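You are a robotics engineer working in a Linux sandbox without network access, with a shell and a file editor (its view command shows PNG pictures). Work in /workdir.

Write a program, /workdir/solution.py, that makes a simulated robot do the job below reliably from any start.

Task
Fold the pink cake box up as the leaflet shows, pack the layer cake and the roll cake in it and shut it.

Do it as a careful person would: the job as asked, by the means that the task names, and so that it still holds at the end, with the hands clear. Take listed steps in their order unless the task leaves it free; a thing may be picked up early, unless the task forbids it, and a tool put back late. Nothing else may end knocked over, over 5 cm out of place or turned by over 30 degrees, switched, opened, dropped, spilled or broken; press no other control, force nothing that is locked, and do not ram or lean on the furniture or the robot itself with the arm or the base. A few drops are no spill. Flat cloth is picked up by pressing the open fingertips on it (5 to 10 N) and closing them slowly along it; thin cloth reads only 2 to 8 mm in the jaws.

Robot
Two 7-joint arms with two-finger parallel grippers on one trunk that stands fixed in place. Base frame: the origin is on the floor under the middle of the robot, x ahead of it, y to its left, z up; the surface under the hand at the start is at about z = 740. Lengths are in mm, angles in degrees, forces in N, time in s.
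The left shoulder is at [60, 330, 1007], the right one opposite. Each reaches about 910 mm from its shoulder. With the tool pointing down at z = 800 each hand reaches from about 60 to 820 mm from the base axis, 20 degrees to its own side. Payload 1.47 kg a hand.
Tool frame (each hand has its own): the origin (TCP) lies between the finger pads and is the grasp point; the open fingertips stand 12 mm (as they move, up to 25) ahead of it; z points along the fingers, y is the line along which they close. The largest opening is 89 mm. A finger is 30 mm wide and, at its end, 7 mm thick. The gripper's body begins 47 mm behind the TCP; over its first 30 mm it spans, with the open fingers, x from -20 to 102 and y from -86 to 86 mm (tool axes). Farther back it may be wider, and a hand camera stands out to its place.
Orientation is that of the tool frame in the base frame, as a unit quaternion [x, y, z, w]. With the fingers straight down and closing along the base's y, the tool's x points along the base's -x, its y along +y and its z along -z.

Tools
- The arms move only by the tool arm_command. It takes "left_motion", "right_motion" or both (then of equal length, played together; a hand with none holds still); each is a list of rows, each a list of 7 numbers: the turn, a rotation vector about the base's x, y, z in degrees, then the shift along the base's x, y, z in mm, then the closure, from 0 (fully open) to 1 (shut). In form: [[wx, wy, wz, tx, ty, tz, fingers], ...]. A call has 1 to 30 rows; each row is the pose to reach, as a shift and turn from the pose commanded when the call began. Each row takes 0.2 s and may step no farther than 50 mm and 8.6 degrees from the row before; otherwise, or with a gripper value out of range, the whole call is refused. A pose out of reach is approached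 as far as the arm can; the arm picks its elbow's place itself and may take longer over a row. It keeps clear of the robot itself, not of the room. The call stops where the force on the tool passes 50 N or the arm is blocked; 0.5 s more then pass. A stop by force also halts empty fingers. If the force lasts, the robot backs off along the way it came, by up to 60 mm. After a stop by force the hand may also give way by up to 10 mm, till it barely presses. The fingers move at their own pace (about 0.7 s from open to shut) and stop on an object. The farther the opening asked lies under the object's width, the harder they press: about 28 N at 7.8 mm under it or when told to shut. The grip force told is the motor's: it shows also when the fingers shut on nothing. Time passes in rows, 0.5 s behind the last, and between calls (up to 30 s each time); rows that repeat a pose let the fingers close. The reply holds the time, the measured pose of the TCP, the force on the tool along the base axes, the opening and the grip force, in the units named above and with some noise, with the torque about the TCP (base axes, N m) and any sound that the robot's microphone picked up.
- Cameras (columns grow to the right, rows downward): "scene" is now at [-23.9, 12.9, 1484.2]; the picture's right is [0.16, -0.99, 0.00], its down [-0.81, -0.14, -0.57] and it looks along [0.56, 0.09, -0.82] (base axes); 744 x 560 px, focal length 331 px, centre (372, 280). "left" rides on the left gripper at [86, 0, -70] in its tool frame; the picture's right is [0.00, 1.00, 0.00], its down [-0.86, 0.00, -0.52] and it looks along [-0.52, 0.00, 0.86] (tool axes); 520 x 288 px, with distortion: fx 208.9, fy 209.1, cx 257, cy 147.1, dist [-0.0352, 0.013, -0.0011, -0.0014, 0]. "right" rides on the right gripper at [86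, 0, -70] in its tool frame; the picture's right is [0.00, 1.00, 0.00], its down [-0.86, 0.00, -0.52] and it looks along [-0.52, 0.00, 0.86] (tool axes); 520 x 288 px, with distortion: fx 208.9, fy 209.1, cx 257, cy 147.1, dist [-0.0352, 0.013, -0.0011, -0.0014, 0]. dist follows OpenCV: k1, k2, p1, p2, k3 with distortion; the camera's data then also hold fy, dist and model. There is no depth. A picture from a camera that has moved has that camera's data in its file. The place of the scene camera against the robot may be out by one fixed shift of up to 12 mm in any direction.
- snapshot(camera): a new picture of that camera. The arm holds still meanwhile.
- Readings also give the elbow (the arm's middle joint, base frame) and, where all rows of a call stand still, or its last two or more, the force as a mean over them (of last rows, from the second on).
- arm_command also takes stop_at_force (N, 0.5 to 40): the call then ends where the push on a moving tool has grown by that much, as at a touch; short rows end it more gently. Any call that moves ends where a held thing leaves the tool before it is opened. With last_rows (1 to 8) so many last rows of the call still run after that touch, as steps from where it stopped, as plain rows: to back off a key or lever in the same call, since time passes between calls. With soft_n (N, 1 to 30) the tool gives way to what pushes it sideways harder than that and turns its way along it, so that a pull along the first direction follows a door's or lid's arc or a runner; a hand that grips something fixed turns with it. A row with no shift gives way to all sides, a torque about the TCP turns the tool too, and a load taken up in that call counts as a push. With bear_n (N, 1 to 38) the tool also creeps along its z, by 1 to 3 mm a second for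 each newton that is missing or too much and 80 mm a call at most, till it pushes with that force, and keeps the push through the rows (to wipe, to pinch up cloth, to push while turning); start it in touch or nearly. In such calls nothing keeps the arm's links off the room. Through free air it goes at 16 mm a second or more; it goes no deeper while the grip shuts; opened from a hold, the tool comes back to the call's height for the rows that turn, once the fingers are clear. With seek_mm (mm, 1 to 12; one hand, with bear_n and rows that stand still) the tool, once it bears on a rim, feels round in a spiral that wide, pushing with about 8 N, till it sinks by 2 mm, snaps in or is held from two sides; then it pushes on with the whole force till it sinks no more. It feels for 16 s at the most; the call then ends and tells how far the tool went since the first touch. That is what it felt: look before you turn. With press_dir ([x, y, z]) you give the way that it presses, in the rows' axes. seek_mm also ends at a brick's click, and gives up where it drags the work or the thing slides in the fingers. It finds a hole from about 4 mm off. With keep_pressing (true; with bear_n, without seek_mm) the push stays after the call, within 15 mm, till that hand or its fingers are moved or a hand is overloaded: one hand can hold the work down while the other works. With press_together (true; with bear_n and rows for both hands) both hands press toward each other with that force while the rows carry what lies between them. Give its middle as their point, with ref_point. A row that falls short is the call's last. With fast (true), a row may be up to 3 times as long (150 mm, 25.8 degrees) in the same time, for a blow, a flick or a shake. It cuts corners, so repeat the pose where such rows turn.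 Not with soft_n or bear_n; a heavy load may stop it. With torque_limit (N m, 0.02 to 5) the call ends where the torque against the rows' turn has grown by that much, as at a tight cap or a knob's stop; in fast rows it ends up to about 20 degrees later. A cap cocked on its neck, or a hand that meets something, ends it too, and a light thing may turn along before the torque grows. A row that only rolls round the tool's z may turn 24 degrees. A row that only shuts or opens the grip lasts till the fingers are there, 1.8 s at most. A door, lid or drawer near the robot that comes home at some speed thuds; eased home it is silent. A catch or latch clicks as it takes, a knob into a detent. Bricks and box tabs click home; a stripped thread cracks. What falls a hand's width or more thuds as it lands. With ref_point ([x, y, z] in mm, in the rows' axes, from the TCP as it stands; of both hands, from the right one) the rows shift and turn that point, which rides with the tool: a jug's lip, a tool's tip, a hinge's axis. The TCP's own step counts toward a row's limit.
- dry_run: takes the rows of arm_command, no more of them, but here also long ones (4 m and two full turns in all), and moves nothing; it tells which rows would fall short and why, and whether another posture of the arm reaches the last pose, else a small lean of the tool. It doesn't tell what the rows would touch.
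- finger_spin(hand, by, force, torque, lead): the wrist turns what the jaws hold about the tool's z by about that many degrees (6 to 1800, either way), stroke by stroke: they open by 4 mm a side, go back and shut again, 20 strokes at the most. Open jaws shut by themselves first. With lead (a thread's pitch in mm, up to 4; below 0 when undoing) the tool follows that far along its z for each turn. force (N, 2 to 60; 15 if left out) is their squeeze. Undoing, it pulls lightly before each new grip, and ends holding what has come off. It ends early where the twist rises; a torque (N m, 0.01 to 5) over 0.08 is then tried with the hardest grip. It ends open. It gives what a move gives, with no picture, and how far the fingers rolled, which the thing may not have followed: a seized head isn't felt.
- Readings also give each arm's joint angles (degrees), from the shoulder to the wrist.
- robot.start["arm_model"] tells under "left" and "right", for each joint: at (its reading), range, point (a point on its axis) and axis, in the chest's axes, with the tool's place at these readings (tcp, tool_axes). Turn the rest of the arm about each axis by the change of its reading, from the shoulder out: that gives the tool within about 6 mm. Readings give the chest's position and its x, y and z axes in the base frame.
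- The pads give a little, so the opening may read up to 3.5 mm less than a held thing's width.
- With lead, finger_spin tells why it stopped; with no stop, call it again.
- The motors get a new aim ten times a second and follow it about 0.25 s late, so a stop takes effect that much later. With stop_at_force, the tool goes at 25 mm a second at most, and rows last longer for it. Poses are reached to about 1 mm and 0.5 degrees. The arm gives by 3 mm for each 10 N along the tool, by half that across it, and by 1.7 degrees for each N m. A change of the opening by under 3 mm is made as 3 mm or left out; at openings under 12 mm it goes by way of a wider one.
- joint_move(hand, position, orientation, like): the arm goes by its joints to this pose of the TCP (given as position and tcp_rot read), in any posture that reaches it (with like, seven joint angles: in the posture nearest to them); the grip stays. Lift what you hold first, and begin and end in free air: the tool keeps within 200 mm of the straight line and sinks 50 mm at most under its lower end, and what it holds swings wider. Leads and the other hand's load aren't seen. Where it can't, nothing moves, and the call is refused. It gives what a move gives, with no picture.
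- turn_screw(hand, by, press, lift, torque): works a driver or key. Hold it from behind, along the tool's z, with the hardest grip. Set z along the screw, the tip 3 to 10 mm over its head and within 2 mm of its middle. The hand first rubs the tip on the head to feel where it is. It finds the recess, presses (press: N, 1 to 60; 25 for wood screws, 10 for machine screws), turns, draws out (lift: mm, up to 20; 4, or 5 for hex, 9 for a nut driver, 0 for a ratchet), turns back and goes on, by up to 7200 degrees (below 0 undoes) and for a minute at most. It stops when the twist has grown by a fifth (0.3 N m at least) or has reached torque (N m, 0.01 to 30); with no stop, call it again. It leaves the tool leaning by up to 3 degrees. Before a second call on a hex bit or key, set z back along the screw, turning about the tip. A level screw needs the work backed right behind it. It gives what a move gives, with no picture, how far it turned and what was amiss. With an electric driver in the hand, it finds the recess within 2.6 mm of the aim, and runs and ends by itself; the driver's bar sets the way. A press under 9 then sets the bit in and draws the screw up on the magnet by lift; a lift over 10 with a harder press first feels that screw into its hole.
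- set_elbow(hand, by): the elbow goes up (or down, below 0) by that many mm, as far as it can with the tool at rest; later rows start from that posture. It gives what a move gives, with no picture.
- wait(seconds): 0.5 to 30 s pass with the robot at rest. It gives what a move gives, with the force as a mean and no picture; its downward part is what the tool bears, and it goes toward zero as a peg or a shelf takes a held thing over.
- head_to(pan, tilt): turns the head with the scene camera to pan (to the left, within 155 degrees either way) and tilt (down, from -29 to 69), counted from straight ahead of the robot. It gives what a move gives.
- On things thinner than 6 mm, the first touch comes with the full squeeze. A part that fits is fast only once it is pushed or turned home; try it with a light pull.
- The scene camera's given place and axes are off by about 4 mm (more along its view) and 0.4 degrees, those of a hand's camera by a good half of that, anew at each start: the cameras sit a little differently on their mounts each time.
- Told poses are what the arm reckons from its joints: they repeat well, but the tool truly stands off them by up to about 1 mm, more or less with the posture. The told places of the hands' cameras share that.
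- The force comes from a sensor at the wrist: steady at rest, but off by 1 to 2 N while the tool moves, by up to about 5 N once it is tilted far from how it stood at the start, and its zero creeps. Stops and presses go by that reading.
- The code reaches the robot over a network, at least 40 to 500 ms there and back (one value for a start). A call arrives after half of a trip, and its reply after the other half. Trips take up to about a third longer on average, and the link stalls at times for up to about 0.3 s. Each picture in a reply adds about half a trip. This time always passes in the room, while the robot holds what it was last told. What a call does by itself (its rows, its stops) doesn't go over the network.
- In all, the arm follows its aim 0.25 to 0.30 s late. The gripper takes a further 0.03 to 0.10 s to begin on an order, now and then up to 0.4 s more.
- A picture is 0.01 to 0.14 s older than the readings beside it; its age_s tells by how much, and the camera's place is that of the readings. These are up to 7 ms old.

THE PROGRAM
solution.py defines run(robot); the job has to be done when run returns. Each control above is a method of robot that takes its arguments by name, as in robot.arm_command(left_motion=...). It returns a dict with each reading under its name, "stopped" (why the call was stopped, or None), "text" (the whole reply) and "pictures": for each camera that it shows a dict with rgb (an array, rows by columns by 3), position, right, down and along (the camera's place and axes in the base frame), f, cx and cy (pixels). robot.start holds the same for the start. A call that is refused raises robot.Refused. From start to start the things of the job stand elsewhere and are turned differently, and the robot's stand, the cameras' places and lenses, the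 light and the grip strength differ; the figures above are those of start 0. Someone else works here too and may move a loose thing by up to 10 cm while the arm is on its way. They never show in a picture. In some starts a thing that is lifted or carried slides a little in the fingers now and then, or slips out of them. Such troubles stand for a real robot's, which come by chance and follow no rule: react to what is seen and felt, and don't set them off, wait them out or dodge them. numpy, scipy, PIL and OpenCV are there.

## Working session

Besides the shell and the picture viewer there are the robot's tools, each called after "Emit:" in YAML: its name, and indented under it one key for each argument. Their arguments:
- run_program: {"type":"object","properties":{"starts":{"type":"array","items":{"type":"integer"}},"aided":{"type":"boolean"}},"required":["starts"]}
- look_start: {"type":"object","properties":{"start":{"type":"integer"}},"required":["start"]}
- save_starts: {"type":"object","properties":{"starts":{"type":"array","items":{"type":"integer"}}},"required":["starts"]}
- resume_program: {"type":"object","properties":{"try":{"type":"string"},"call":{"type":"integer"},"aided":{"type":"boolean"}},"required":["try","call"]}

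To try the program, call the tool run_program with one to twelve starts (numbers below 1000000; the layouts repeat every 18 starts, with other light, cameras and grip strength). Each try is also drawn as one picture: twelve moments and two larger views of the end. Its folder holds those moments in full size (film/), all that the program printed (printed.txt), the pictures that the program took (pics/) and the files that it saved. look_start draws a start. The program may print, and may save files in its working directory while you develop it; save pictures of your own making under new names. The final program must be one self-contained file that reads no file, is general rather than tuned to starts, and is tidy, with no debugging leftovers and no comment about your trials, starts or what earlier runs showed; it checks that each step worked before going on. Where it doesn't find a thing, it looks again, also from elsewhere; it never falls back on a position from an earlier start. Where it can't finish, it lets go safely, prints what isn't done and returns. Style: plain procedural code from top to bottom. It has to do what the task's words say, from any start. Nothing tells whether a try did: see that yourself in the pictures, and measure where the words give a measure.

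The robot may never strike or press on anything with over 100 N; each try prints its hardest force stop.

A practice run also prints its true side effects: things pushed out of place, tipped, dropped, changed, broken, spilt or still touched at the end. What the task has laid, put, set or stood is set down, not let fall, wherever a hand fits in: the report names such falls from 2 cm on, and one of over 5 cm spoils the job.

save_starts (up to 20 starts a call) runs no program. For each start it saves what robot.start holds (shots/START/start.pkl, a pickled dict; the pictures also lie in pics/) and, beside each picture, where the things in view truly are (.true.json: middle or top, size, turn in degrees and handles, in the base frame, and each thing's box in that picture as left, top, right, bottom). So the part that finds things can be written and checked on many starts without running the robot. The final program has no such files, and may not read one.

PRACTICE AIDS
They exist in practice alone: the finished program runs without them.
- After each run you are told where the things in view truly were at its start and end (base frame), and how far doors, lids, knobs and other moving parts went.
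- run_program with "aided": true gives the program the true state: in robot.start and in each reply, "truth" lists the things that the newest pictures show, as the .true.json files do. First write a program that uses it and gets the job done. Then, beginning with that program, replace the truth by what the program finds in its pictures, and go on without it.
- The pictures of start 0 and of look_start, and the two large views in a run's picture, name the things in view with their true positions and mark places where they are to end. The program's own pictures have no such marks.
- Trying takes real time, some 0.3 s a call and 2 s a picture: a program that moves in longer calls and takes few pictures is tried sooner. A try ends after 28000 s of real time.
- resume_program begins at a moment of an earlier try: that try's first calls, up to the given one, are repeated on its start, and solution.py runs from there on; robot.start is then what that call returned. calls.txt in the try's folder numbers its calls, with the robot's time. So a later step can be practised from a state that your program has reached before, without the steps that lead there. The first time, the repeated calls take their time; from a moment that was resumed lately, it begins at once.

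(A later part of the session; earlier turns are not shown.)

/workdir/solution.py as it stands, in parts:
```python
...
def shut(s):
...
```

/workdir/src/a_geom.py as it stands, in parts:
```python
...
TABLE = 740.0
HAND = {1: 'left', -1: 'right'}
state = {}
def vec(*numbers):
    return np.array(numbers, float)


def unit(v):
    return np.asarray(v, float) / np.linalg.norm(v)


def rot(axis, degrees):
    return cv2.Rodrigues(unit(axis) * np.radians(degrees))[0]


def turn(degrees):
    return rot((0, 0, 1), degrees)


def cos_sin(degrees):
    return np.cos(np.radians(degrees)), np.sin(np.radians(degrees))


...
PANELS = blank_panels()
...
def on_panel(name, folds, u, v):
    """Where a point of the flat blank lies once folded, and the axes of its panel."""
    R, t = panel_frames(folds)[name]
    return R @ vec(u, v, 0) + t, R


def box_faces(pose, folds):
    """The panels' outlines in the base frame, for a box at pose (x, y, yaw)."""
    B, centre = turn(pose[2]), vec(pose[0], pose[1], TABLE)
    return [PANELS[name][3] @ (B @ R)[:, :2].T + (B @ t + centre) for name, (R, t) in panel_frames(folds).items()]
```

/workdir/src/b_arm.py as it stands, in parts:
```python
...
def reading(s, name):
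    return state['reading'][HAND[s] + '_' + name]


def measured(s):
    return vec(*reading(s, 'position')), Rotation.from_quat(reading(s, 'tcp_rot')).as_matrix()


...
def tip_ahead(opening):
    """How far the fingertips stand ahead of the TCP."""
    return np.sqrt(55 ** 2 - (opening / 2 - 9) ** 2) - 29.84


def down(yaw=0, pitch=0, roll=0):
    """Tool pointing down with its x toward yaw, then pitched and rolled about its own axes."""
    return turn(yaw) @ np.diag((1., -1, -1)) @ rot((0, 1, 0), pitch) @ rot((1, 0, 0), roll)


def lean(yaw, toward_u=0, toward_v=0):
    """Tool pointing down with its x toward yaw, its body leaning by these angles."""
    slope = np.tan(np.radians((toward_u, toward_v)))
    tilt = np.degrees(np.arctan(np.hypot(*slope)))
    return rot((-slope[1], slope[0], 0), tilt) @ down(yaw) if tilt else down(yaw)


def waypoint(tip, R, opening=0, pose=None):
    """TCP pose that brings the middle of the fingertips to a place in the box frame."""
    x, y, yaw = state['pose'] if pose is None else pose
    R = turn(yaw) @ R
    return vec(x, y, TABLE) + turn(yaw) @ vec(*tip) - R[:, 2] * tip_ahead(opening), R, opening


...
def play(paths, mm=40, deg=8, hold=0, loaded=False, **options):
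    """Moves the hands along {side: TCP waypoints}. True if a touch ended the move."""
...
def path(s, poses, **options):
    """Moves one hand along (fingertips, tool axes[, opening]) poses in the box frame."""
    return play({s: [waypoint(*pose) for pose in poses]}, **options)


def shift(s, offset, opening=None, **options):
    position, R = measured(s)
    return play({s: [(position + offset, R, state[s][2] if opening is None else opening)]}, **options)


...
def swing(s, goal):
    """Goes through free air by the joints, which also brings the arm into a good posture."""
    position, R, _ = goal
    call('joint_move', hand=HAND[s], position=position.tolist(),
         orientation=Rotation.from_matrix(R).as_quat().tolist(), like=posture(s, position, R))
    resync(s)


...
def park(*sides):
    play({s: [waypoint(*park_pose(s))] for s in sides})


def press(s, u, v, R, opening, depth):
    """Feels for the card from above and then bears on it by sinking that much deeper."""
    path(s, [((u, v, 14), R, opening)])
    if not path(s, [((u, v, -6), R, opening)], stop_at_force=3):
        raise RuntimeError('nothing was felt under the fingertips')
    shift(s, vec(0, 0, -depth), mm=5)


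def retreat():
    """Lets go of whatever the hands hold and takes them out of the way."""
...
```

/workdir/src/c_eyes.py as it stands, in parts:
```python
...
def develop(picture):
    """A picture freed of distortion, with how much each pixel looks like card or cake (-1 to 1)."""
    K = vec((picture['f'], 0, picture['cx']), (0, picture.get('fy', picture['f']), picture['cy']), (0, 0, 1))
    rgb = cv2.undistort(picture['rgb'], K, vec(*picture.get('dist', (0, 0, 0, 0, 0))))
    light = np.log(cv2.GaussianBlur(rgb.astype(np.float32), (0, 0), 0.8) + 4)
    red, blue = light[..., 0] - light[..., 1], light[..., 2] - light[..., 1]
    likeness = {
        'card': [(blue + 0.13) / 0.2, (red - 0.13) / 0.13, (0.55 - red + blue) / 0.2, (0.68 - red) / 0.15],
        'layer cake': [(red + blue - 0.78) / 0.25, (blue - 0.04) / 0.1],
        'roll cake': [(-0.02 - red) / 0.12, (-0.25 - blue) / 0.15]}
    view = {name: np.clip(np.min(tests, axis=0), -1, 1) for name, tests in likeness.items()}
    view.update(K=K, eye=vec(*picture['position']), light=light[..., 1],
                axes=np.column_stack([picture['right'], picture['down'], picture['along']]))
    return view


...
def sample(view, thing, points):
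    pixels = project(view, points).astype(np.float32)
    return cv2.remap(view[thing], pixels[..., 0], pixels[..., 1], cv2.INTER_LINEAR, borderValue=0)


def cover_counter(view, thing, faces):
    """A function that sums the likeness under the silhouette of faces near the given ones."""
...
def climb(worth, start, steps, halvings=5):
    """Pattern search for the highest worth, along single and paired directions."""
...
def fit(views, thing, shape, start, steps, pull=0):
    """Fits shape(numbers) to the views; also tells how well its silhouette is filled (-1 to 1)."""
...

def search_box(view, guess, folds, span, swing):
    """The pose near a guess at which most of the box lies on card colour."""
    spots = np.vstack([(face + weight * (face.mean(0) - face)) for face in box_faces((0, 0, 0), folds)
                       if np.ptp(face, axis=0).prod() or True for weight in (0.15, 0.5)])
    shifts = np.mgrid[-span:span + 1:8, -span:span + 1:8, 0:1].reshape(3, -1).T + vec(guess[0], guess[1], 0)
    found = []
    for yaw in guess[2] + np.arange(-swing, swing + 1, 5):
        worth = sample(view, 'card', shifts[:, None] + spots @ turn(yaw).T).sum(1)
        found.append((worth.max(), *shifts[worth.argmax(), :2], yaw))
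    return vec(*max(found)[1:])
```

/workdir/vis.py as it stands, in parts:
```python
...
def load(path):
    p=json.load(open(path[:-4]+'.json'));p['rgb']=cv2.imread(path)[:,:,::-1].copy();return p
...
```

```bash
cd /workdir && cat > src/d_find.py <<'EOF'


# ---------------------------------------------------------------- finding things

CAKE_HEIGHT = {'layer cake': 34, 'roll cake': 35}
CAKE_SIZE, BOARD_SIZE, BOARD_HEIGHT = vec(140, 42), vec(180, 100), 12


def photograph(camera):
    view = develop(call('snapshot', camera=camera)['pictures'][camera])
    if camera == 'scene':
        correct(view, state['correction'])
    else:
        view['card'][178:, 150:370] = 0
    return view


def correct(view, correction):
    view['eye'], view['axes'] = view['eye'] + correction[:3], turn(correction[3]) @ view['axes']
    return view


def card_spots(folds):
    return np.vstack([face + k * (face.mean(0) - face) for face in box_faces((0, 0, 0), folds) for k in (0.15, 0.5)])


def look(expected=(), span=120, swing_by=30):
    """Updates the box's pose, and the folds that are expected to have changed."""
    expected = dict(expected)
    folds, names = {**state['folds'], **expected}, list(expected)

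    def shape(numbers):
        return box_faces(numbers[:3], {**folds, **dict(zip(names, numbers[3:]))})
    for _ in range(2):
        view = photograph('scene')
        start = np.r_[search(view, 'card', card_spots(folds), state['pose'], (span, span), swing_by), list(expected.values())]
        numbers, filled = fit([view], 'card', shape, start, [6, 6, 2] + [16] * len(names), vec(0, 0, 0, *[0.2] * len(names)))
        if filled > 0.45:
            state['pose'], state['folds'] = numbers[:3], {**folds, **dict(zip(names, numbers[3:]))}
            return
        retreat()
        span, swing_by = 280, 90
    raise RuntimeError('the box is not to be seen')


def table_edge(view):
    """The x at which the table's wood begins, in a view from over the table."""
    x, y, _ = state['pose']
    grid = np.mgrid[x - 330:x - 20, y - 300:y + 300:4, TABLE:TABLE + 1].transpose(1, 2, 0, 3)[..., 0, :].reshape(3, -1)
    return grid


def survey():
    """Measures the flat blank and the table's edge with a hand camera, and corrects the scene camera by it.

    Two views from opposite sides cancel the errors of the hand camera's mount.
    """
    poses, edges = [], []
    for s in (1, -1):
        path(-1, [((70, s * 110, 290), down(90 * s))], hold=2)
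        view = photograph('right')
        start = search(view, 'card', card_spots({}), state['pose'], (120, 120), 30)
        poses.append(fit([view], 'card', lambda pose: box_faces(pose, {}), start, (6, 6, 2))[0])
        xs, ys = np.arange(start[0] - 350, start[0] - 20), np.arange(-280, 280, 4) + start[1]
        wood = sample(view, 'wood', np.stack(np.broadcast_arrays(xs[:, None], ys, TABLE), -1)).mean(1)
        edges.append(xs[np.argmax(np.convolve(wood, [1] * 12 + [-1] * 12, 'same')[12:-12]) + 12] - 0.5)
    park(-1)
    if np.linalg.norm(poses[0] - poses[1]) > 20 or abs(edges[0] - edges[1]) > 20:
        raise RuntimeError('the two views of the blank disagree')
    state['pose'], state['edge'], state['correction'] = np.mean(poses, 0), np.mean(edges), np.zeros(4)
    view, faces = photograph('scene'), box_faces(state['pose'], {})
    cover = cover_counter(view, 'card', faces)

    def worth(c):
        return cover([(face - view['eye'] - c[:3]) @ turn(c[3]) + view['eye'] for face in faces])[0] - 0.2 * abs(c[2])
    state['correction'] = climb(worth, np.zeros(4), (4, 4, 4, 0.3))


def cake_faces(name, place):
    """The coloured faces of a cake at (x, y, height of its underside, yaw)."""
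    if name == 'layer cake':
        section = vec((-21, 31), (-21, 34), (21, 34), (21, 31))
    else:
        section = vec(*[(21 * c, 17.5 + 17.5 * n) for c, n in map(cos_sin, range(0, 360, 30))])
    ends = [np.c_[np.full(len(section), end), section] @ turn(place[3]).T + place[:3] for end in (-70, 70)]
    return ends + [vec(ends[0][i - 1], ends[0][i], ends[1][i], ends[1][i - 1]) for i in range(len(section))]


def cake_in(view, name, guess, span, rise=0):
    """Where the view shows the cake near the guess, or None. With rise, its height is fitted too."""
    spots = np.mgrid[-60:61:20, -12:13:12, 0:1].reshape(3, -1).T + vec(0, 0, guess[2] + CAKE_HEIGHT[name] - 3)
    x, y, yaw = search(view, name, spots, guess[[0, 1, 3]], span, 90)
    place, filled = fit([view], name, lambda p: cake_faces(name, p), (x, y, guess[2], yaw), (4, 4, rise, 3))
    return place if filled > 0.5 else None


def find_cake(name):
    """Looks over the whole table with the scene camera, then with the hands' cameras."""
    guess = vec(600, 0, TABLE + BOARD_HEIGHT, 0)
    place = cake_in(photograph('scene'), name, guess, (350, 650))
    for s in HAND:
        if place is None:
            play({s: [(vec(520, s * 400, 1080), down(0, 25), 0)]}, hold=2)
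            place = cake_in(photograph(HAND[s]), name, guess, (350, 650))
    if place is None:
        raise RuntimeError('the %s is not to be seen' % name)
    return place


def gap(points, place, size):
    """Least distance from the points to a rectangle at (x, y, height, yaw); below 0 inside it."""
    out = np.abs((points[:, :2] - place[:2]) @ turn(place[3])[:2, :2]) - size / 2
    return np.min(np.linalg.norm(np.maximum(out, 0), axis=1) + np.minimum(out.max(1), 0))


def area(u_from, u_to, v_from, v_to):
    return np.mgrid[u_from:u_to:30j, v_from:v_to:50j].reshape(2, -1).T


BLANK = np.vstack([np.linspace(panel[3][i - 1], panel[3][i], 12) for panel in PANELS.values() for i in range(len(panel[3]))])


def placed(points, pose):
    return points @ turn(pose[2])[:2, :2].T + pose[:2]


def room(pose, card=BLANK, hands=BLANK):
    """How far the card keeps from the boards, and the hands' low reach from the cakes on them."""
    return min(min(gap(placed(card, pose), board, BOARD_SIZE), gap(placed(hands, pose), board, CAKE_SIZE))
               for board in state['boards'].values())


def roomy_pose(x, liked_y, card=BLANK, hands=BLANK):
    """A square pose at this x with room to work in, near the liked y."""
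    return max((vec(x, y, 0) for y in range(-200, 201, 5)),
               key=lambda pose: min(room(pose, card, hands), 22) - 0.03 * abs(pose[1] - liked_y))
EOF
python3 - <<'EOF'
s=open('/workdir/src/d_find.py').read()
i=s.index('def table_edge'); j=s.index('def survey')
s=s[:i]+s[j:]
open('/workdir/src/d_find.py','w').write(s)
s=open('/workdir/src/c_eyes.py').read()
i=s.index('def search_box')
s=s[:i]+'''def search(view, thing, spots, guess, span, swing_by):
    """The (x, y, yaw) near a guess at which most of these spots have the thing's colour."""
    shifts = np.mgrid[-span[0]:span[0] + 1:8, -span[1]:span[1] + 1:8, 0:1].reshape(3, -1).T + vec(*guess[:2], 0)
    found = []
    for yaw in guess[2] + np.arange(-swing_by, swing_by + 1, 6):
        worth = sample(view, thing, shifts[:, None] + spots @ turn(yaw).T).sum(1)
        found.append((worth.max(), *shifts[worth.argmax(), :2], yaw))
    return vec(*max(found)[1:])
'''
s=s.replace("""        'layer cake': [""","""        'wood': [(-0.16 - blue) / 0.12, (red - 0.05) / 0.1],
        'layer cake': [""")
open('/workdir/src/c_eyes.py','w').write(s)
EOF
cat > src/e_steps.py <<'EOF'


# ---------------------------------------------------------------- laying the blank out

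def push_board(s, name, direction, distance):
    """Pushes a board along one of its axes with two fingertips."""
    board = state['boards'][name]
    half = np.abs(direction @ turn(board[3])[:, :2]) @ BOARD_SIZE / 2
    yaw = s * ((s * np.degrees(np.arctan2(direction[1], direction[0])) + 135) % 180 - 135)
    start = vec(*board[:2], 5) - direction * (half + 28)
    poses = [start + (0, 0, 110), start, start + direction * (12.5 + distance), start + direction * distance,
             start + direction * distance + (0, 0, 110)]
    goals = [waypoint(tip, down(yaw), 55, (0, 0, 0)) for tip in poses]
    play({s: goals[:1]})
    play({s: goals[1:]}, mm=10)
    state['boards'][name] = board + np.r_[direction * distance, 0]


def uncover(name):
    """Pushes a board that lies on the blank off it, the shortest way, while the other hand holds the blank."""
    board, outline = state['boards'][name], placed(BLANK, state['pose'])
    s = 1 if board[1] > state['pose'][1] else -1
    directions = [turn(board[3] + quarter)[:, 0] for quarter in (0, 90, 180, 270)]
    distance, direction = next((d, way) for d in range(4, 400, 4) for way in directions
                               if gap(outline, board + np.r_[way * d, 0], BOARD_SIZE) > 8)
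    path(-s, [((0, -s * 20, 60), down(), 0)])
    press(-s, 0, -s * 20, down(), 0, 6)
    push_board(s, name, direction, distance)
    state['pushes'].append((s, name, direction, distance))
    shift(-s, vec(0, 0, 80))


def drag(goal):
    """Strokes the blank toward a pose with light fingertips, of whose way it follows about half."""
    pose, limit = state['pose'], vec(60, 60, 18)
    least = min(room(pose), 10)

    def worth(move):
        tight = min(room(pose + move / 2), room(pose + move))
        return -np.linalg.norm((goal - pose - move) * (1, 0.6, 3)) - 5 * max(least - tight, 0) \
            - 1e3 * max(np.linalg.norm(move / limit) - 1.2, 0)
    move = climb(worth, np.zeros(3), limit / 4, 3)
    path(-1, [((70, 0, 40), down(), 89)])
    press(-1, 70, 0, down(), 89, 1.5)
    position, R, _ = state[-1]
    way = vec(*move[:2], 0) + (turn(pose[2] + move[2]) - turn(pose[2])) @ vec(70, 0, 0)
    play({-1: [(position + 2.1 * way, turn(2.1 * move[2]) @ R, 89)]}, mm=12, deg=4)
    shift(-1, vec(0, 0, 30))


# ---------------------------------------------------------------- front and back

def raise_front():
    """Folds the overhanging front wall from below, far past upright because it springs back."""
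    R = down(0, 35)

    def under(angle, reach, depth=0):
        c, n = cos_sin(angle)
        return vec(-63.6 - reach * c, 55, reach * n) + depth * R[:, 2] - 15.5 * R[:, 0], R
    path(-1, [((45, 40, 60), lean(0, 10, -10))])
    press(-1, 45, 40, lean(0, 10, -10), 0, 9)
    swing(1, waypoint((-160, 55, 80), R))
    path(1, [((-160, 55, 40), R), under(0, 76, 18), under(0, 60, 18)], mm=25)
    path(1, [under(t, 59, 18) for t in range(5, 51, 5)] + [under(t, 43) for t in np.linspace(58, 148, 16)])
    call('wait', seconds=20)
    path(1, [under(110, 46), under(75, 50), ((-100, 55, 80), R), ((-100, 150, 130), R)])
    shift(-1, vec(0, 0, 100))


def front_pose(s, h, opening=0, u=-63.6):
    return vec(u, s * 35, h), down(-s * 90), opening


def pinch_front(s):
    path(s, [front_pose(s, 110, 49, -73), front_pose(s, 30, 49, -73)])
    path(s, [front_pose(s, 30, 27, -66), front_pose(s, 31)], hold=3)
    holds(s, 1, 3.5, 'the front wall')


def holds(s, least, most, what):
    if not least < reading(s, 'gripper_width') < most:
        raise RuntimeError('the %s hand does not hold %s' % (HAND[s], what))


def carry(s, pose):
    state['pose'] = pose
    path(s, [front_pose(s, 31.5)], mm=25, deg=5, hold=1, loaded=True)
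    holds(s, 1, 3.5, 'the front wall')


def release_front(s):
    path(s, [front_pose(s, 30.5), front_pose(s, 31, 44, -66)], hold=2)
    path(s, [front_pose(s, 110, 44, -68)])


def move_box(pose):
    pinch_front(-1)
    carry(-1, pose)
    release_front(-1)


def behind_lid(s, angle, v=71):
    """Shut fingers reaching in from the side, under the tuck flap as lid and back wall turn up together."""
    c, n = cos_sin(angle)
    gap_under = 20 * abs(c) + 10 * n
    tip = vec(63.6 + 208 * c + gap_under * n, s * v, 208 * n - gap_under * c - np.interp(angle, (60, 100), (11, 0)))
    return tip, down(-s * np.interp(angle, (30, 70), (100, 90)), 50)


def lift_lid(pose):
    """Tips the blank over the table's edge, so that the other hand gets under the lid and can bend it up."""
    def tipped(angle, opening=0, back=0):
        tip, R, _ = front_pose(-1, 31)
        return rot((0, -1, 0), angle) @ (tip - R[:, 2] * back), rot((0, -1, 0), angle) @ R, opening
    pinch_front(-1)
    carry(-1, pose)
    tip, R = behind_lid(1, 15)
    tip[2] = 17
    swing(1, waypoint(tip + (10, 45, 110), R))
    path(1, [(tip + (10, 65, 40), R), (tip + (10, 45, 0), R)])
    path(-1, [tipped(t) for t in (4, 8, 12, 15, 17)], hold=1, loaded=True)
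    holds(-1, 1, 3.5, 'the front wall')
    path(1, [(tip, R), behind_lid(1, 14)], mm=15)
    path(-1, [tipped(16, 36)], hold=2)
    path(-1, [tipped(16, 36, 60), ((10, -10, 85), lean(90, -20)), ((30, -10, 25), lean(90, -20))])
    path(-1, [((30, -10, -3), lean(90, -20))], mm=6)
    path(1, [behind_lid(1, t) for t in (*range(20, 97, 5), 85, 70, 55, 40, 28)]
         + [behind_lid(1, 28, 125), behind_lid(1, 50, 200)])
    shift(-1, vec(0, 0, 110))


def hold_side(s):
    """Presses a flat side wall onto the table with open fingers."""
    R = lean(s * 90, 0, s * 14)
    path(s, [((0, s * 205, 90), R, 89)])
    press(s, 0, s * 188, R, 89, 4.5)


def raise_back():
    hold_side(-1)
    path(1, [behind_lid(1, 50, 200), behind_lid(1, 20, 130), behind_lid(1, 20)])
    path(1, [behind_lid(1, t) for t in range(25, 151, 5)])
    call('wait', seconds=25)
    path(1, [behind_lid(1, t) for t in (135, 120, 105, 90, 75, 62)] + [behind_lid(1, 62, 200)])
    shift(-1, vec(0, 0, 110))


def against(name, folds, u, v, R, half=(15.5, 10)):
    """Shut fingertips that touch the outside of a panel at this point of it."""
    point, axes = on_panel(name, folds, u, v)
    return point - axes[:, 2] * (1 + np.abs(axes[:, 2] @ R[:, :2]) @ half), R


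def fold_ears(s):
    """Folds the ears of both walls right over, so that they spring back to a little inside the side's line."""
    def ear(wall, angle):
        name = '%s %s ear' % (HAND[s], wall)
        if wall == 'back':
            R, leaning, u = lean(s * 20, np.interp(angle, (0, 90), (-15, -30)), s * 52), (78, 86, 80, 70), 87.6
        else:
            R, leaning, u = lean(-s * 60, 0, s * 10), (78, 88, 84, 74), -87.6
        return against(name, {wall: np.interp(angle, (0, 30, 90, 160), leaning), name: angle}, u, s * 133.4, R)
    hold_side(-s)
    for wall, ways_in, ways_out in (('back', ((20, 70, 80), (20, 40, 15), (20, 0, 0)), ((-35, 0, 10), (-60, 20, 55))),
                                    ('front', ((-20, 0, 75), (-20, 0, 0)), ((25, 0, 10), (25, 0, 60)))):
        tip, R = ear(wall, 0)
        path(s, [(tip + vec(*way) * (1, s, 1), R) for way in ways_in] + [ear(wall, t) for t in range(0, 171, 10)])
        call('wait', seconds=10)
        tip, R = ear(wall, 170)
        path(s, [(tip + vec(*way) * (1, s, 1), R) for way in ways_out])
    path(s, [((-60, s * 170, 110), R)])
    shift(-s, vec(0, 0, 110))


# ---------------------------------------------------------------- the side walls

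def beside(s, corner, slant, opening=0):
    """Jaws across side s, slanting outward; corner is the (v, h) of the outer fingertip's pad."""
    c, n = cos_sin(slant)
    R = rot((-s, 0, 0), slant) @ lean(0, -np.interp(slant, (40, 65), (13, 0)))
    return vec(-32, s * (corner[0] - opening / 2 * c), corner[1] + opening / 2 * n), R, opening


def tipped_up(v, h, tilt):
    """Where a point gets to when the box is tipped about its far bottom edge."""
    c, n = cos_sin(tilt)
    return vec(-95.8 + (v + 95.8) * c - h * n, (v + 95.8) * n + h * c)


def under_side(s, v, h, tilt):
    return beside(s, tipped_up(v, h, tilt) + 7 * vec(*cos_sin(70)) * (1, -1), 70)


def rolling(s, angle):
    """One finger stays outside the wall while the other takes the inner wall over its top."""
    reach = np.interp(angle, (10, 120, 135, 155), (47, 39, 39, 48))
    c, n = cos_sin(angle)
    inner = vec(np.interp(angle, (0, 90, 180), (96.8, 93, 90)) - reach * n, np.interp(angle, (0, 90, 180), (59, 60, 59)) + reach * c)
    outer = vec(97.5, min(46, inner[1]))
    across = inner - outer
    return beside(s, outer, np.degrees(np.arctan2(across[1], -across[0])), np.linalg.norm(across))


def fold_side(s):
    """Raises a side wall, rolls its inner half over the ears and squeezes the tabs into their slots.

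    The other hand holds the far side, by its ears or by its finished wall, and tips the box
    so that the fingers get under the flat wall.
    """
    walled = HAND[-s] in state['latched']

    def clamp(h, opening=0, tilt=0, v=93.4):
        v, h = tipped_up(-v, h + (22.2 if walled else 2.2), tilt)
        return vec(4, s * v, h), rot((s, 0, 0), tilt) @ lean(s * 180, -8), opening
    tip, R, opening = clamp(4, 36, v=94)
    way_in = [(tip + (-70, -s * 20, 120), down(s * 90), opening)] + [
        (tip + offset, R, opening) for offset in ((-40, 0, 100), (-8, 0, 60), (0, 0, 4))]
    aside = ((0, s * 230, 165), down(-s * 45, 30))
    path(-s, way_in)
    if not walled:
        path(-s, [(tip - (0, 0, 4), R, opening)], mm=3)
        path(s, [aside, behind_lid(s, 58, 200)] + [behind_lid(s, t) for t in (58, 65, 75, 85, 89, 92)])
    path(-s, [clamp(1.5, 26), clamp(2.5, 16), clamp(3)], hold=3)
    holds(-s, *((5, 8) if walled else (1, 3.5)), 'the far side')
    if not walled:
        path(s, [behind_lid(s, 80), behind_lid(s, 70), behind_lid(s, 70, 200), aside])

    path(s, [beside(s, (250, 120), 50), under_side(s, 240, -18, 12)])
    path(-s, [clamp(3.5, 0, 12)], mm=10, deg=3, hold=1, loaded=True)
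    path(s, [under_side(s, v, h, 12) for v, h in ((203, -14), (200, 0), (192, 24), (176, 42), (155, 48))], mm=15)
    paths = {-s: [], s: []}
    for angle, tilt, reach in ((45, 9, 62), (55, 5, 52), (65, 2, 48), (72, 0, 47), (80, 0, 47), (90, 0, 47)):
        c, n = cos_sin(angle)
        paths[-s].append(waypoint(*clamp(3.5 if tilt else 2.5, 0, tilt)))
        paths[s].append(waypoint(*under_side(s, 95.8 + reach * c + n, 1 + reach * n - c, tilt)))
    play(paths, mm=6, deg=2)
    path(s, [beside(s, corner, 70) for corner in ((100, 73), (93, 74), (83, 74))], mm=6, hold=2)
    path(s, [beside(s, corner, 70) for corner in ((100, 73), (100, 46))], mm=12)
    path(s, [beside(s, (98, 46), 80, opening) for opening in (0, 14, 28, 42, 57, 57)])
    path(s, [rolling(s, t) for t in range(15, 161, 5)])
    for _ in range(3):
        path(s, [beside(s, (93.5, 12), 0)], hold=5)
        if 5 < reading(s, 'gripper_width') < 8:
            state['latched'].add(HAND[s])
            break
        path(s, [beside(s, (98, 10), 0, 22)], hold=3)
    path(s, [beside(s, (105, 16), 0, 30)], hold=3)
    path(s, [beside(s, (105, 90), 0, 30), beside(s, (200, 130), 0, 30)])
    path(-s, [clamp(8, 40, v=94)], hold=2)
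    path(-s, way_in[2::-1])


# ---------------------------------------------------------------- the lid's flaps

def fold_tuck():
    """Creases the tuck flap only a little past square: its spring is what keeps the lid shut."""
    def grip(angle, opening=0, out=0):
        point, axes = on_panel('tuck', {'back': 90, 'tuck': angle}, 272.7, -66)
        z = unit(vec(0, 1, 0) - 0.2 * axes[:, 0])
        x = unit(z * (axes[:, 0] @ z) - axes[:, 0])
        return point - z * out, np.column_stack([x, np.cross(z, x), z]), opening
    pinch_front(1)
    path(-1, [((20, -220, 220), lean(0, 0, -70), 44), grip(0, 44, 130), grip(0, 44, 60), grip(0, 44)])
    path(-1, [grip(0)], hold=3)
    holds(-1, 1, 3.5, 'the tuck flap')
    path(-1, [grip(t) for t in (*range(5, 101, 5), *range(95, 59, -5))])
    path(-1, [grip(60, 36)], hold=2)
    path(-1, [grip(60, 36, 110), ((40, -220, 190), lean(0, 0, -60))])
    release_front(1)


def fold_wing(s):
    """Folds a wing of the lid right over, so that it springs back to square."""
    name = HAND[s] + ' wing'

    def wing(angle):
        folds = {'back': np.interp(angle, (60, 160), (90, 86.5)), 'lid': np.interp(angle, (0, 20, 90, 160), (0, 8, 0, -6)), name: angle}
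        return against(name, folds, 163, s * 119.5, lean(s * 20, np.interp(angle, (0, 90), (0, -30)), s * 52))
    pinch_front(-s)
    tip, R = wing(0)
    path(s, [(tip + (20, s * 80, 40), R), (tip + (20, 0, 0), R)] + [wing(t) for t in range(0, 171, 10)])
    call('wait', seconds=10)
    tip, R = wing(170)
    path(s, [(tip + (-35, 0, 0), R), (tip + (-65, s * 15, 5), R), ((-30, s * 200, 140), R)])
    release_front(-s)


# ---------------------------------------------------------------- the cakes

GRIP_OPENING, GRIP_DEPTH = 34.5, 15


def grasp(s, name, place):
    """Comes down on a cake, looking again on the way, and grips it too gently to dent it."""
    def over(place, above, opening):
        yaw = s * ((s * place[3] + 135) % 180 - 135)
        tip = vec(*place[:2], place[2] - TABLE + CAKE_HEIGHT[name] + above)
        return waypoint(tip, down(yaw), opening, (0, 0, 0))
    above = 90
    for _ in range(6):
        play({s: [over(place, above, 70)]}, hold=2)
        seen = cake_in(photograph(HAND[s]), name, place, (130, 130), 3)
        if seen is None:
            raise RuntimeError('the hand camera does not show the ' + name)
        seen[2] = np.clip(seen[2], TABLE, TABLE + BOARD_HEIGHT)
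        steady, place = np.linalg.norm(seen[:2] - place[:2]) < 6, seen
        if steady and above == 20:
            break
        above = 20 if steady or above == 90 else 90
    else:
        raise RuntimeError('the %s does not stay in place' % name)
    play({s: [over(place, 10, 64), over(place, -GRIP_DEPTH, 64)]}, mm=20, hold=1)
    play({s: [over(place, -GRIP_DEPTH, 44), over(place, -GRIP_DEPTH, GRIP_OPENING)]}, hold=4)


def still_holding(s, name):
    """How far the held cake lies off the fingers' middle, along the tool's x."""
    position, R = measured(s)
    guess = vec(*position[:2], position[2] - tip_ahead(GRIP_OPENING) + GRIP_DEPTH - CAKE_HEIGHT[name],
                np.degrees(np.arctan2(R[1, 0], R[0, 0])))
    seen = cake_in(photograph(HAND[s]), name, guess, (40, 40))
    if seen is None or abs((seen[:3] - position) @ R[:, 1]) > 8 or reading(s, 'gripper_force') < 1.2:
        raise RuntimeError('the %s is not in the fingers' % name)
    return (seen[:3] - position) @ R[:, 0]


def pack(name, u):
    """Sets a cake down across the box. The lid leaves the hand no room at the back, so it is pushed there."""
    place = find_cake(name)
    s = 1 if place[1] > state['pose'][1] else -1
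    grasp(s, name, place)
    shift(s, vec(0, 0, 65), mm=25, hold=1, loaded=True)
    still_holding(s, name)
    R, floor, first = down(-s * 90), 2.5 + CAKE_HEIGHT[name] - GRIP_DEPTH, min(u, -6)
    path(s, [((-50, s * 150, floor + 75), R, GRIP_OPENING), ((first - 12, 0, floor + 72), R, GRIP_OPENING)], mm=30, hold=1, loaded=True)
    v = s * still_holding(s, name)
    path(s, [((first + du, v, floor + up), R, GRIP_OPENING) for du, up in ((-6, 66), (-3, 45), (0, 15), (0, 0))], mm=15, hold=2)
    path(s, [((first, v, floor), R, 45)], hold=3)
    path(s, [((first, v, floor + 25), R, 45)], mm=15)
    if u > first:
        path(s, [((first - 36, 0, 55), R)], hold=3)
        path(s, [((first - 36, 0, 25), R), ((first - 28, 0, 25), R), ((u - 32, 0, 22), lean(-s * 90, -12)),
                 ((u - 40, 0, 25), lean(-s * 90, -12))], mm=10)
    path(s, [((-21, v, 70), R, state[s][2]), ((-50, v, 100), R), ((-50, s * 150, 130), R)])


# ---------------------------------------------------------------- shutting

NOSE = down(0, 55)


def on_lid(angle, reach):
    """Upright fingers on the lid's outside, at this reach from its hinge."""
    point, axes = on_panel('lid', {'back': 90, 'lid': angle}, 121.5 + reach, 0)
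    return point - axes[:, 2] + (15.5, 0, 0), down()


def shut_lid():
    """The right hand lowers the lid; the left stops the box from sliding, then steers the tuck flap in."""
    def on_tuck(lid, angle, reach):
        return against('tuck', {'back': 90, 'lid': lid, 'tuck': angle}, 245.7 + reach, 0, NOSE, (15.5, 7))
    swing(1, waypoint((-130, 60, 110), NOSE))
    path(1, [((-100, 0, 35), NOSE), ((-75.5, 0, 30), NOSE)])
    path(-1, [((40, -170, 260), down()), ((120, 0, 260), down()), on_lid(-14, 108)]
         + [on_lid(t, np.interp(t, (20, 60), (108, 70))) for t in (*range(-10, 61, 5), 62)])
    path(1, [((-130, 0, 60), NOSE), ((-135, 0, 135), NOSE)]
         + [on_tuck(62, t, np.interp(t, (60, 110), (42, 36))) for t in range(25, 111, 5)])
    steps = ((65, 32), (68, 26), (71, 20), (74, 14))
    play({-1: [waypoint(*on_lid(t, 70)) for t, _ in steps],
          1: [waypoint(*on_tuck(t, 108, reach)) for t, reach in steps]}, mm=5)
    path(1, [((-110, 0, 90), NOSE), ((-100, 25, 40), NOSE)])
    path(-1, [on_lid(t, 70) for t in (80, 86, 90)] + [((-6, 0, 57.5), down())], mm=5)
    call('wait', seconds=15)
    path(-1, [((10, 0, 85), down()), ((95, 0, 85), down()), ((95, 0, 35), down()), ((80, 0, 35), down())], mm=25)
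    path(1, [((-80, 25, 36), NOSE), ((-73, 25, 36), NOSE)], mm=4, hold=10)
    path(1, [((-100, 25, 40), NOSE), ((-120, 120, 130), NOSE)])
    path(-1, [((95, 0, 35), down()), ((95, 0, 130), down())])
EOF
cat > src/f_run.py <<'EOF'


# ---------------------------------------------------------------- the job

def attempt(what, step, arguments, done, expected=(), tries=3):
    """Does a step, looks at the box and does the step again until done() holds."""
    state['task'] = what
    for _ in range(tries):
        try:
            step(*arguments)
            park(*HAND)
        except (RuntimeError, state['robot'].Refused) as trouble:
            print('Trouble while trying to %s: %s' % (what, trouble))
            retreat()
        look(expected)
        if done():
            return
        print('Not yet managed to', what)
    raise RuntimeError('it did not work in %d tries' % tries)


def folded(name, least, most=180):
    return least <= state['folds'].get(name, 0) <= most


def near(pose, mm, degrees):
    return bool(np.all(np.abs(state['pose'] - pose) <= (*np.broadcast_to(mm, 2), degrees)))


def lay_out():
    """Finds everything, frees the blank and drags it until its front wall overhangs the table."""
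    call('head_to', pan=0, tilt=57)
    for s in HAND:
        swing(s, (vec(310, s * 440, 1000), down(), 0))
    look(span=280, swing_by=90)
    state['boards'] = {name: find_cake(name) for name in CAKE_HEIGHT}
    attempt('measure the blank', survey, (), lambda: 'edge' in state)
    for name in CAKE_HEIGHT:
        def clear():
            state['boards'][name] = find_cake(name)
            return gap(placed(BLANK, state['pose']), state['boards'][name], BOARD_SIZE) > -4
        if not clear():
            attempt('push the board off the blank', uncover, (name,), clear)
    for _ in range(2):
        goal = roomy_pose(state['edge'] + 95, state['pose'][1])
        state['task'] = 'drag the blank to the edge'
        for _ in range(14):
            if near(goal, (7, 15), 6):
                break
            drag(goal)
            look()
        attempt('measure the blank', survey, (), lambda: True)
        if near(goal, (10, 25), 8):
            return
    raise RuntimeError('the blank does not follow the fingers')


def fold_box():
    attempt('raise the front wall', raise_front, (), lambda: folded('front', 60, 110), {'front': 83})
    pose = roomy_pose(state['edge'] + 2, 0, hands=area(232, 344, 0, 248))
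    attempt('lift the lid', lift_lid, (pose,), lambda: folded('back', 22), {'back': 34, 'lid': 0})
    pose = roomy_pose(max(state['edge'] + 72, 345), 0, area(-65, 65, -216, 216),
                      np.vstack([area(-124, 120, -312, 312), area(-92, 72, -396, 396), area(0, 288, -140, 172)]))
    attempt('move the box off the edge', move_box, (pose,), lambda: near(pose, 20, 5), {'back': 34})
    attempt('raise the back wall', raise_back, (), lambda: folded('back', 72, 100), {'back': 81, 'lid': 0})
    for s, side in HAND.items():
        ears = {side + ' front ear': 97, side + ' back ear': 97}
        attempt('fold the %s ears' % side, fold_ears, (s,), lambda: all(folded(name, 78, 115) for name in ears),
                {**ears, 'back': 75, 'front': 68})
    attempt('straighten the front wall', move_box, (pose,), lambda: near(pose, 20, 5), {'front': 87, 'back': 75})
    for s, side in HAND.items():
        wall = {side + ' outer': 90, side + ' top': 85, side + ' inner': 95, side + ' front ear': 90, side + ' back ear': 90}
        attempt('fold the %s wall' % side, fold_side, (s,),
                lambda: side in state['latched'] and folded(side + ' outer', 80), {**wall, 'back': 89})
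    pose = roomy_pose(max(state['edge'] + 90, 440), 0, area(-65, 80, -140, 140), area(-130, 120, -200, 200))
    attempt('move the box back', move_box, (pose,), lambda: near(pose, 20, 5), {'back': 89})
    attempt('fold the tuck flap', fold_tuck, (), lambda: folded('tuck', 30), {'tuck': 49, 'back': 87, 'lid': 0})
    for s, side in HAND.items():
        attempt('fold the %s wing' % side, fold_wing, (s,), lambda: folded(side + ' wing', 80),
                {side + ' wing': 90, 'back': 84, 'lid': -2})


def packed(name, u):
    x, y, yaw = state['pose']
    seen = cake_in(photograph('scene'), name, vec(x + u, y, TABLE + 2, yaw + 90), (40, 40))
    return seen is not None


def pack_and_shut():
    for s, name, direction, distance in state['pushes'][::-1]:
        if distance > 25:
            attempt('push the board back', push_board, (s, name, -direction, distance), lambda: True)
    for name, u in (('layer cake', 34), ('roll cake', -21)):
        attempt('pack the ' + name, pack, (name, u), lambda: packed(name, u), tries=5)
    attempt('shut the lid', shut_lid, (), lambda: folded('lid', 84) and folded('tuck', 78),
            {'lid': 90, 'tuck': 90, 'back': 90})


def run(robot):
    state.clear()
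    state.update(robot=robot, reading=robot.start, task='find the things', pose=vec(480, 0, 0), folds={},
                 correction=np.zeros(4), pushes=[], latched=set())
    for s in HAND:
        state[s] = (*measured(s), 89)
    try:
        lay_out()
        fold_box()
        pack_and_shut()
        print('The box is folded, packed and shut.')
    except (RuntimeError, robot.Refused) as trouble:
        print('Not done: could not %s (%s); the steps after it are left undone.' % (state['task'], trouble))
        retreat()
EOF
cat > src/dev.py <<'EOF'


# ---- practice overlay
import json, pickle, builtins, time
np.set_printoptions(precision=1, suppress=True, linewidth=200)
LOG = []
NAMES = {'front wall': 'front', 'back wall': 'back', 'lid': 'lid', 'tuck flap': 'tuck'}
for _s in ('left', 'right'):
    NAMES.update({_s + ' ' + a: _s + ' ' + b for a, b in (('front ear', 'front ear'), ('back ear', 'back ear'), ('lid wing', 'wing'), ('outer wall', 'outer'), ('wall top', 'top'), ('inner wall', 'inner'))})
TRUE = {'folds': {}}
def short(k): return ''.join(w[0] for w in k.split()).upper() if ' ' in k else k
_call = call
def call(control, **a):
    r = _call(control, **a)
    if r.get('stopped') and 'as much as' not in r['stopped']: print('   [stop]', state['task'], r['stopped'][:110])
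    if control == 'snapshot':
        t = r.get('truth') or []
        t = t.get('things', t) if isinstance(t, dict) else t
        T = {x['name'].replace('pink cake box ', ''): x for x in t}
        TRUE['folds'].update({NAMES[k]: v['now'] for k, v in T.items() if k in NAMES})
        if 'pink cake box' in T:
            b = T['pink cake box']; TRUE['pose'] = vec(*b['centre'][:2], (b['yaw'] + 270) % 360 - 180); TRUE['tilt'] = b['tilt']
        for k in CAKE_HEIGHT:
            if k in T: TRUE[k] = vec(*T[k]['centre'][:2], T[k]['foot_top_z'][0], T[k]['yaw'])
        LOG.append(pickle.loads(pickle.dumps(dict(task=state['task'], camera=a['camera'], true=TRUE, time=r['time_s'], state={k: v for k, v in state.items() if k not in ('robot', 'reading')}))))
        pickle.dump(LOG, open('log.pkl', 'wb'))
    return r
_look = look
def look(expected=(), **k):
    _look(expected, **k)
    LOG[-1]['expected'] = dict(expected)
    if 'pose' in TRUE:
        print('%4d' % state['reading']['time_s'], state['task'][:18], TRUE['pose'], 'err', state['pose'] - TRUE['pose'], ' '.join('%s=%.0f/%.0f' % (short(n), TRUE['folds'].get(n, 0), state['folds'][n]) for n in dict(expected)))
        if USE_TRUTH and 'edge' in state: state['pose'] = TRUE['pose'].copy(); state['folds'] = dict(TRUE['folds'])
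    else: print('%4d' % state['reading']['time_s'], state['task'][:18], state['pose'], ' '.join('%s=%.0f' % (short(n), state['folds'][n]) for n in dict(expected)))
_survey = survey
def survey():
    _survey(); print('     survey', state['pose'] - TRUE.get('pose', 0), 'edge %.1f' % state['edge'], 'corr', state['correction'])
_cake_in = cake_in
def cake_in(view, name, *a):
    p = _cake_in(view, name, *a)
    if name in TRUE:
        e = None if p is None else p - TRUE[name]
        if e is not None: e[3] = (e[3] + 90) % 180 - 90
        print('     ', LOG[-1]['camera'], name[:5], TRUE[name], 'err', e)
    return p
EOF
cat > build.sh <<'EOF'
#!/bin/bash
cd /workdir/src; cat a_geom.py b_arm.py c_eyes.py d_find.py e_steps.py f_run.py > ../solution.py
if [ -n "$1" ]; then cat dev.py >> ../solution.py; echo "USE_TRUTH = $1" >> ../solution.py; fi
if [ -n "$2" ]; then cat ../$2 >> ../solution.py; fi
cd ..; python3 -c "exec(open('solution.py').read())"
EOF
chmod +x build.sh; ./build.sh True && cat > tmp/v2.py <<'EOF'
exec(open('solution.py').read().split('# ---- practice')[0]); import pickle,json,time
np.set_printoptions(precision=1,suppress=True)
for n in range(0,36,2):
    s=pickle.load(open(f'shots/{n}/start.pkl','rb')); T={x['name']:x for x in json.load(open(f'shots/{n}/pics/000_scene.true.json'))['things']}
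    v=develop(s['pictures']['scene']); o=[]; t0=time.time()
    for k in CAKE_HEIGHT:
        p=cake_in(v,k,vec(600,0,752,0),(350,650))
        if p is not None and k in T: e=p-vec(*T[k]['centre'][:2],752,T[k]['yaw']); e[3]=(e[3]+90)%180-90; o.append(e)
        else: o.append(p)
    print(n,*o,round(time.time()-t0,1))
EOF
python3 tmp/v2.py
```

```text
0 None [ 7.1 -0.8  0.   0. ] 0.6
2 [ 6.  -8.4  0.   1.1] [ 4.9 -9.2  0.  -1. ] 0.6
4 [ 6.5  9.2  0.  -0.6] [ 8.8  6.   0.  -1.8] 0.6
6 [ 2.5  8.5  0.  -2.1] [ 1.   6.2  0.  -2.4] 0.6
8 None [-5.2  1.4  0.   0.2] 0.6
10 None [-16.1  13.    0.    0.9] 0.6
12 None [-15.    0.6   0.   -0.8] 0.6
14 [-2.1 -5.5  0.  -1.7] [-1.  -4.   0.   0.5] 0.6
16 None [-0.8 10.8  0.   0.2] 0.6
18 [11.   3.4  0.   0.1] [ 0.  -5.   0.  -0.1] 0.6
20 [ 1.  -5.   0.   0.8] [-4.  -9.8  0.  -0.9] 0.6
22 [ 0.   7.   0.  -0.3] [-4.2  4.   0.  -1.9] 0.6
24 None [-0.4 -5.2  0.   0.2] 0.7
26 [10.5 -8.   0.   0.4] [  3.1 -12.1   0.    0.2] 0.6
28 None [ 0.   7.5  0.  -1.2] 0.6
30 None [ 3.  -4.5  0.  -0.4] 0.6
32 None [ 1.9 -7.5  0.   0.5] 0.7
34 None [ 2.8 -1.8  0.   0. ] 0.6
```

Emit:
run_program:
  starts: [1,9,7]
  aided: true

```text
start 1: the program crashed; ended at 9 s after 4 calls; force stops 0; side effects: none; picture: runs/044_start1/film.png
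truly, at the start (base frame, mm): pink cake box middle [550.0, -13.0, 741.0], turned -92.0 degrees; layer cake middle [731.0, 365.0, 769.0], turned -19.0 degrees; pink cake box inside top [554.0, -13.0, 742.0], turned -92.0 degrees; roll cake middle [679.0, -310.0, 769.0], turned -159.0 degrees
truly, at the end (base frame, mm): pink cake box middle [550.0, -13.0, 741.0], turned -92.0 degrees; layer cake middle [731.0, 365.0, 769.0], turned -19.0 degrees; pink cake box inside top [554.0, -13.0, 742.0], turned -92.0 degrees; roll cake middle [679.0, -310.0, 769.0], turned -159.0 degrees; pink cake box right inner wall middle [542.0, -200.0, 741.0], turned to 0.0 degrees (shut 90.0, open 0.0); pink cake box right front ear middle [454.0, -131.0, 741.0], turned to -0.0 degrees (shut 90.0, open 0.0); pink cake box right wall top middle [544.0, -169.0, 741.0], turned to 0.0 degrees (shut 90.0, open 0.0); pink cake box left front ear middle [464.0, 112.0, 741.0], turned to -0.0 degrees (shut 90.0, open 0.0); pink cake box left inner wall middle [557.0, 174.0, 741.0], turned to 0.0 degrees (shut 90.0, open 0.0)
truly, parts that move: pink cake box left front ear turns from 90 (shut) to 0 (open) degrees: -0 at the start, -0 to -0 on the way, -0 at the end; pink cake box left inner wall turns from 90 (shut) to 0 (open) degrees: 0 at the start, 0 to 0 on the way, 0 at the end; pink cake box right inner wall turns from 90 (shut) to 0 (open) degrees: 0 at the start, 0 to 0 on the way, 0 at the end; pink cake box right front ear turns from 90 (shut) to 0 (open) degrees: -0 at the start, -0 to -0 on the way, -0 at the end; pink cake box right wall top turns from 90 (shut) to 0 (open) degrees: 0 at the start, 0 to 0 on the way, 0 at the end
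Traceback (most recent call last):
  File "solution.py", line 962, in run
    lay_out()
    ~~~~~~~^^
  File "solution.py", line 891, in lay_out
    look(span=280, swing_by=90)
    ~~~~^^^^^^^^^^^^^^^^^^^^^^^
  File "solution.py", line 998, in look
    _look(expected, **k)
    ~~~~~^^^^^^^^^^^^^^^
  File "solution.py", line 385, in look
    view = photograph('scene')
  File "solution.py", line 360, in photograph
    view = develop(call('snapshot', camera=camera)['pictures'][camera])
                   ~~~~^^^^^^^^^^^^^^^^^^^^^^^^^^^
  File "solution.py", line 993, in call
    LOG.append(pickle.loads(pickle.dumps(dict(task=state['task'], camera=a['camera'], true=TRUE, time=r['time_s'], state={k: v for k, v in state.items() if k not in ('robot', 'reading')}))))
                                                                                                      ~^^^^^^^^^^
KeyError: 'time_s'

start 9: the program crashed; ended at 8 s after 4 calls; force stops 0; side effects: none; picture: runs/044_start9/film.png
truly, at the start (base frame, mm): pink cake box middle [377.0, 116.0, 741.0], turned -81.0 degrees; layer cake middle [523.0, 374.0, 769.0], turned 102.0 degrees; pink cake box inside top [381.0, 117.0, 742.0], turned -81.0 degrees; roll cake middle [607.0, -270.0, 769.0], turned 150.0 degrees; pink cake box left back ear middle [448.0, 250.0, 741.0], turned to 0.0 degrees (shut 90.0, open 0.0); pink cake box left lid wing middle [544.0, 253.0, 741.0], turned to 0.0 degrees (shut 90.0, open 0.0); pink cake box left wall top middle [353.0, 270.0, 741.0], turned to 0.0 degrees (shut 90.0, open 0.0); black work board middle [523.0, 374.0, 746.0], turned 102.0 degrees; pink cake box left outer wall middle [358.0, 239.0, 741.0], turned to 0.0 degrees (shut 90.0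, open 0.0); pink cake box left inner wall middle [348.0, 301.0, 741.0], turned to 0.0 degrees (shut 90.0, open 0.0); pink cake box back wall middle [469.0, 130.0, 741.0], turned to -0.0 degrees (shut 90.0, open 0.0); pink cake box lid middle [559.0, 145.0, 741.0], turned to 0.0 degrees (shut 90.0, open 0.0); pink cake box left front ear middle [268.0, 222.0, 741.0], turned to -0.0 degrees (shut 90.0, open 0.0); pink cake box tuck flap middle [646.0, 159.0, 741.0], turned to -0.0 degrees (shut 90.0, open 0.0); pink cake box right inner wall middle [407.0, -69.0, 741.0], turned to 0.0 degrees (shut 90.0, open 0.0); pink cake box right wall top middle [402.0, -38.0, 741.0], turned to 0.0 degrees (shut 90.0, open 0.0)
truly, at the end (base frame, mm): pink cake box middle [377.0, 116.0, 741.0], turned -81.0 degrees; layer cake middle [523.0, 374.0, 769.0], turned 102.0 degrees; pink cake box inside top [381.0, 117.0, 742.0], turned -81.0 degrees; roll cake middle [607.0, -270.0, 769.0], turned 150.0 degrees; pink cake box left inner wall middle [348.0, 301.0, 741.0], turned to 0.0 degrees (shut 90.0, open 0.0); pink cake box left wall top middle [353.0, 270.0, 741.0], turned to 0.0 degrees (shut 90.0, open 0.0); pink cake box left outer wall middle [358.0, 239.0, 741.0], turned to 0.0 degrees (shut 90.0, open 0.0); black work board middle [523.0, 374.0, 746.0], turned 102.0 degrees; pink cake box left front ear middle [268.0, 222.0, 741.0], turned to -0.0 degrees (shut 90.0, open 0.0); pink cake box left back ear middle [448.0, 250.0, 741.0], turned to 0.0 degrees (shut 90.0, open 0.0); pink cake box left lid wing middle [544.0, 253.0, 741.0], turned to 0.0 degrees (shut 90.0, open 0.0); red work board middle [607.0, -270.0, 746.0], turned 150.0 degrees; pink cake box front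 wall middle [286.0, 102.0, 741.0], turned to 0.0 degrees (shut 90.0, open 0.0); pink cake box back wall middle [469.0, 130.0, 741.0], turned to -0.0 degrees (shut 90.0, open 0.0)
truly, parts that move: pink cake box left back ear turns from 90 (shut) to 0 (open) degrees: 0 at the start, 0 to 0 on the way, 0 at the end; pink cake box left lid wing turns from 90 (shut) to 0 (open) degrees: 0 at the start, 0 to 0 on the way, 0 at the end; pink cake box left wall top turns from 90 (shut) to 0 (open) degrees: 0 at the start, 0 to 0 on the way, 0 at the end; pink cake box left outer wall turns from 90 (shut) to 0 (open) degrees: 0 at the start, 0 to 0 on the way, 0 at the end; pink cake box left inner wall turns from 90 (shut) to 0 (open) degrees: 0 at the start, 0 to 0 on the way, 0 at the end; pink cake box back wall turns from 90 (shut) to 0 (open) degrees: -0 at the start, -0 to -0 on the way, -0 at the end; pink cake box lid turns from 90 (shut) to 0 (open) degrees: 0 at the start, 0 to 0 on the way, 0 at the end; pink cake box left front ear turns from 90 (shut) to 0 (open) degrees: -0 at the start, -0 to -0 on the way, -0 at the end
Traceback (most recent call last):
  File "solution.py", line 962, in run
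    lay_out()
    ~~~~~~~^^
  File "solution.py", line 891, in lay_out
    look(span=280, swing_by=90)
    ~~~~^^^^^^^^^^^^^^^^^^^^^^^
  File "solution.py", line 998, in look
    _look(expected, **k)
    ~~~~~^^^^^^^^^^^^^^^
  File "solution.py", line 385, in look
    view = photograph('scene')
  File "solution.py", line 360, in photograph
    view = develop(call('snapshot', camera=camera)['pictures'][camera])
                   ~~~~^^^^^^^^^^^^^^^^^^^^^^^^^^^
  File "solution.py", line 993, in call
    LOG.append(pickle.loads(pickle.dumps(dict(task=state['task'], camera=a['camera'], true=TRUE, time=r['time_s'], state={k: v for k, v in state.items() if k not in ('robot', 'reading')}))))
                                                                                                      ~^^^^^^^^^^
KeyError: 'time_s'

start 7: the program crashed; ended at 9 s after 4 calls; force stops 0; side effects: none; picture: runs/044_start7/film.png
truly, at the start (base frame, mm): pink cake box middle [517.0, -22.0, 741.0], turned -125.0 degrees; layer cake middle [707.0, 318.0, 769.0], turned -7.0 degrees; pink cake box inside top [521.0, -24.0, 742.0], turned -125.0 degrees; roll cake middle [695.0, -264.0, 771.0], turned -152.0 degrees; bread plate middle [520.0, -1050.0, 795.0], turned 0.0 degrees; noodle dough middle [749.0, -1021.0, 799.0], turned 0.0 degrees; dough plate middle [750.0, -1020.0, 795.0], turned 0.0 degrees
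truly, at the end (base frame, mm): pink cake box middle [517.0, -22.0, 741.0], turned -125.0 degrees; layer cake middle [707.0, 318.0, 769.0], turned -7.0 degrees; pink cake box inside top [521.0, -24.0, 742.0], turned -125.0 degrees; roll cake middle [695.0, -264.0, 771.0], turned -152.0 degrees; pink cake box right inner wall middle [411.0, -176.0, 741.0], turned to -0.0 degrees (shut 90.0, open 0.0); pink cake box right wall top middle [428.0, -150.0, 741.0], turned to -0.0 degrees (shut 90.0, open 0.0); pink cake box right back ear middle [523.0, -174.0, 741.0], turned to 0.0 degrees (shut 90.0, open 0.0); pink cake box right outer wall middle [446.0, -125.0, 741.0], turned to 0.1 degrees (shut 90.0, open 0.0)
truly, parts that move: pink cake box right inner wall turns from 90 (shut) to 0 (open) degrees: -0 at the start, -0 to -0 on the way, -0 at the end; pink cake box right wall top turns from 90 (shut) to 0 (open) degrees: -0 at the start, -0 to -0 on the way, -0 at the end; pink cake box right back ear turns from 90 (shut) to 0 (open) degrees: 0 at the start, 0 to 0 on the way, 0 at the end; pink cake box right outer wall turns from 90 (shut) to 0 (open) degrees: 0.1 at the start, 0.1 to 0.1 on the way, 0.1 at the end
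Traceback (most recent call last):
  File "solution.py", line 962, in run
    lay_out()
    ~~~~~~~^^
  File "solution.py", line 891, in lay_out
    look(span=280, swing_by=90)
    ~~~~^^^^^^^^^^^^^^^^^^^^^^^
  File "solution.py", line 998, in look
    _look(expected, **k)
    ~~~~~^^^^^^^^^^^^^^^
  File "solution.py", line 385, in look
    view = photograph('scene')
  File "solution.py", line 360, in photograph
    view = develop(call('snapshot', camera=camera)['pictures'][camera])
                   ~~~~^^^^^^^^^^^^^^^^^^^^^^^^^^^
  File "solution.py", line 993, in call
    LOG.append(pickle.loads(pickle.dumps(dict(task=state['task'], camera=a['camera'], true=TRUE, time=r['time_s'], state={k: v for k, v in state.items() if k not in ('robot', 'reading')}))))
                                                                                                      ~^^^^^^^^^^
KeyError: 'time_s'
```

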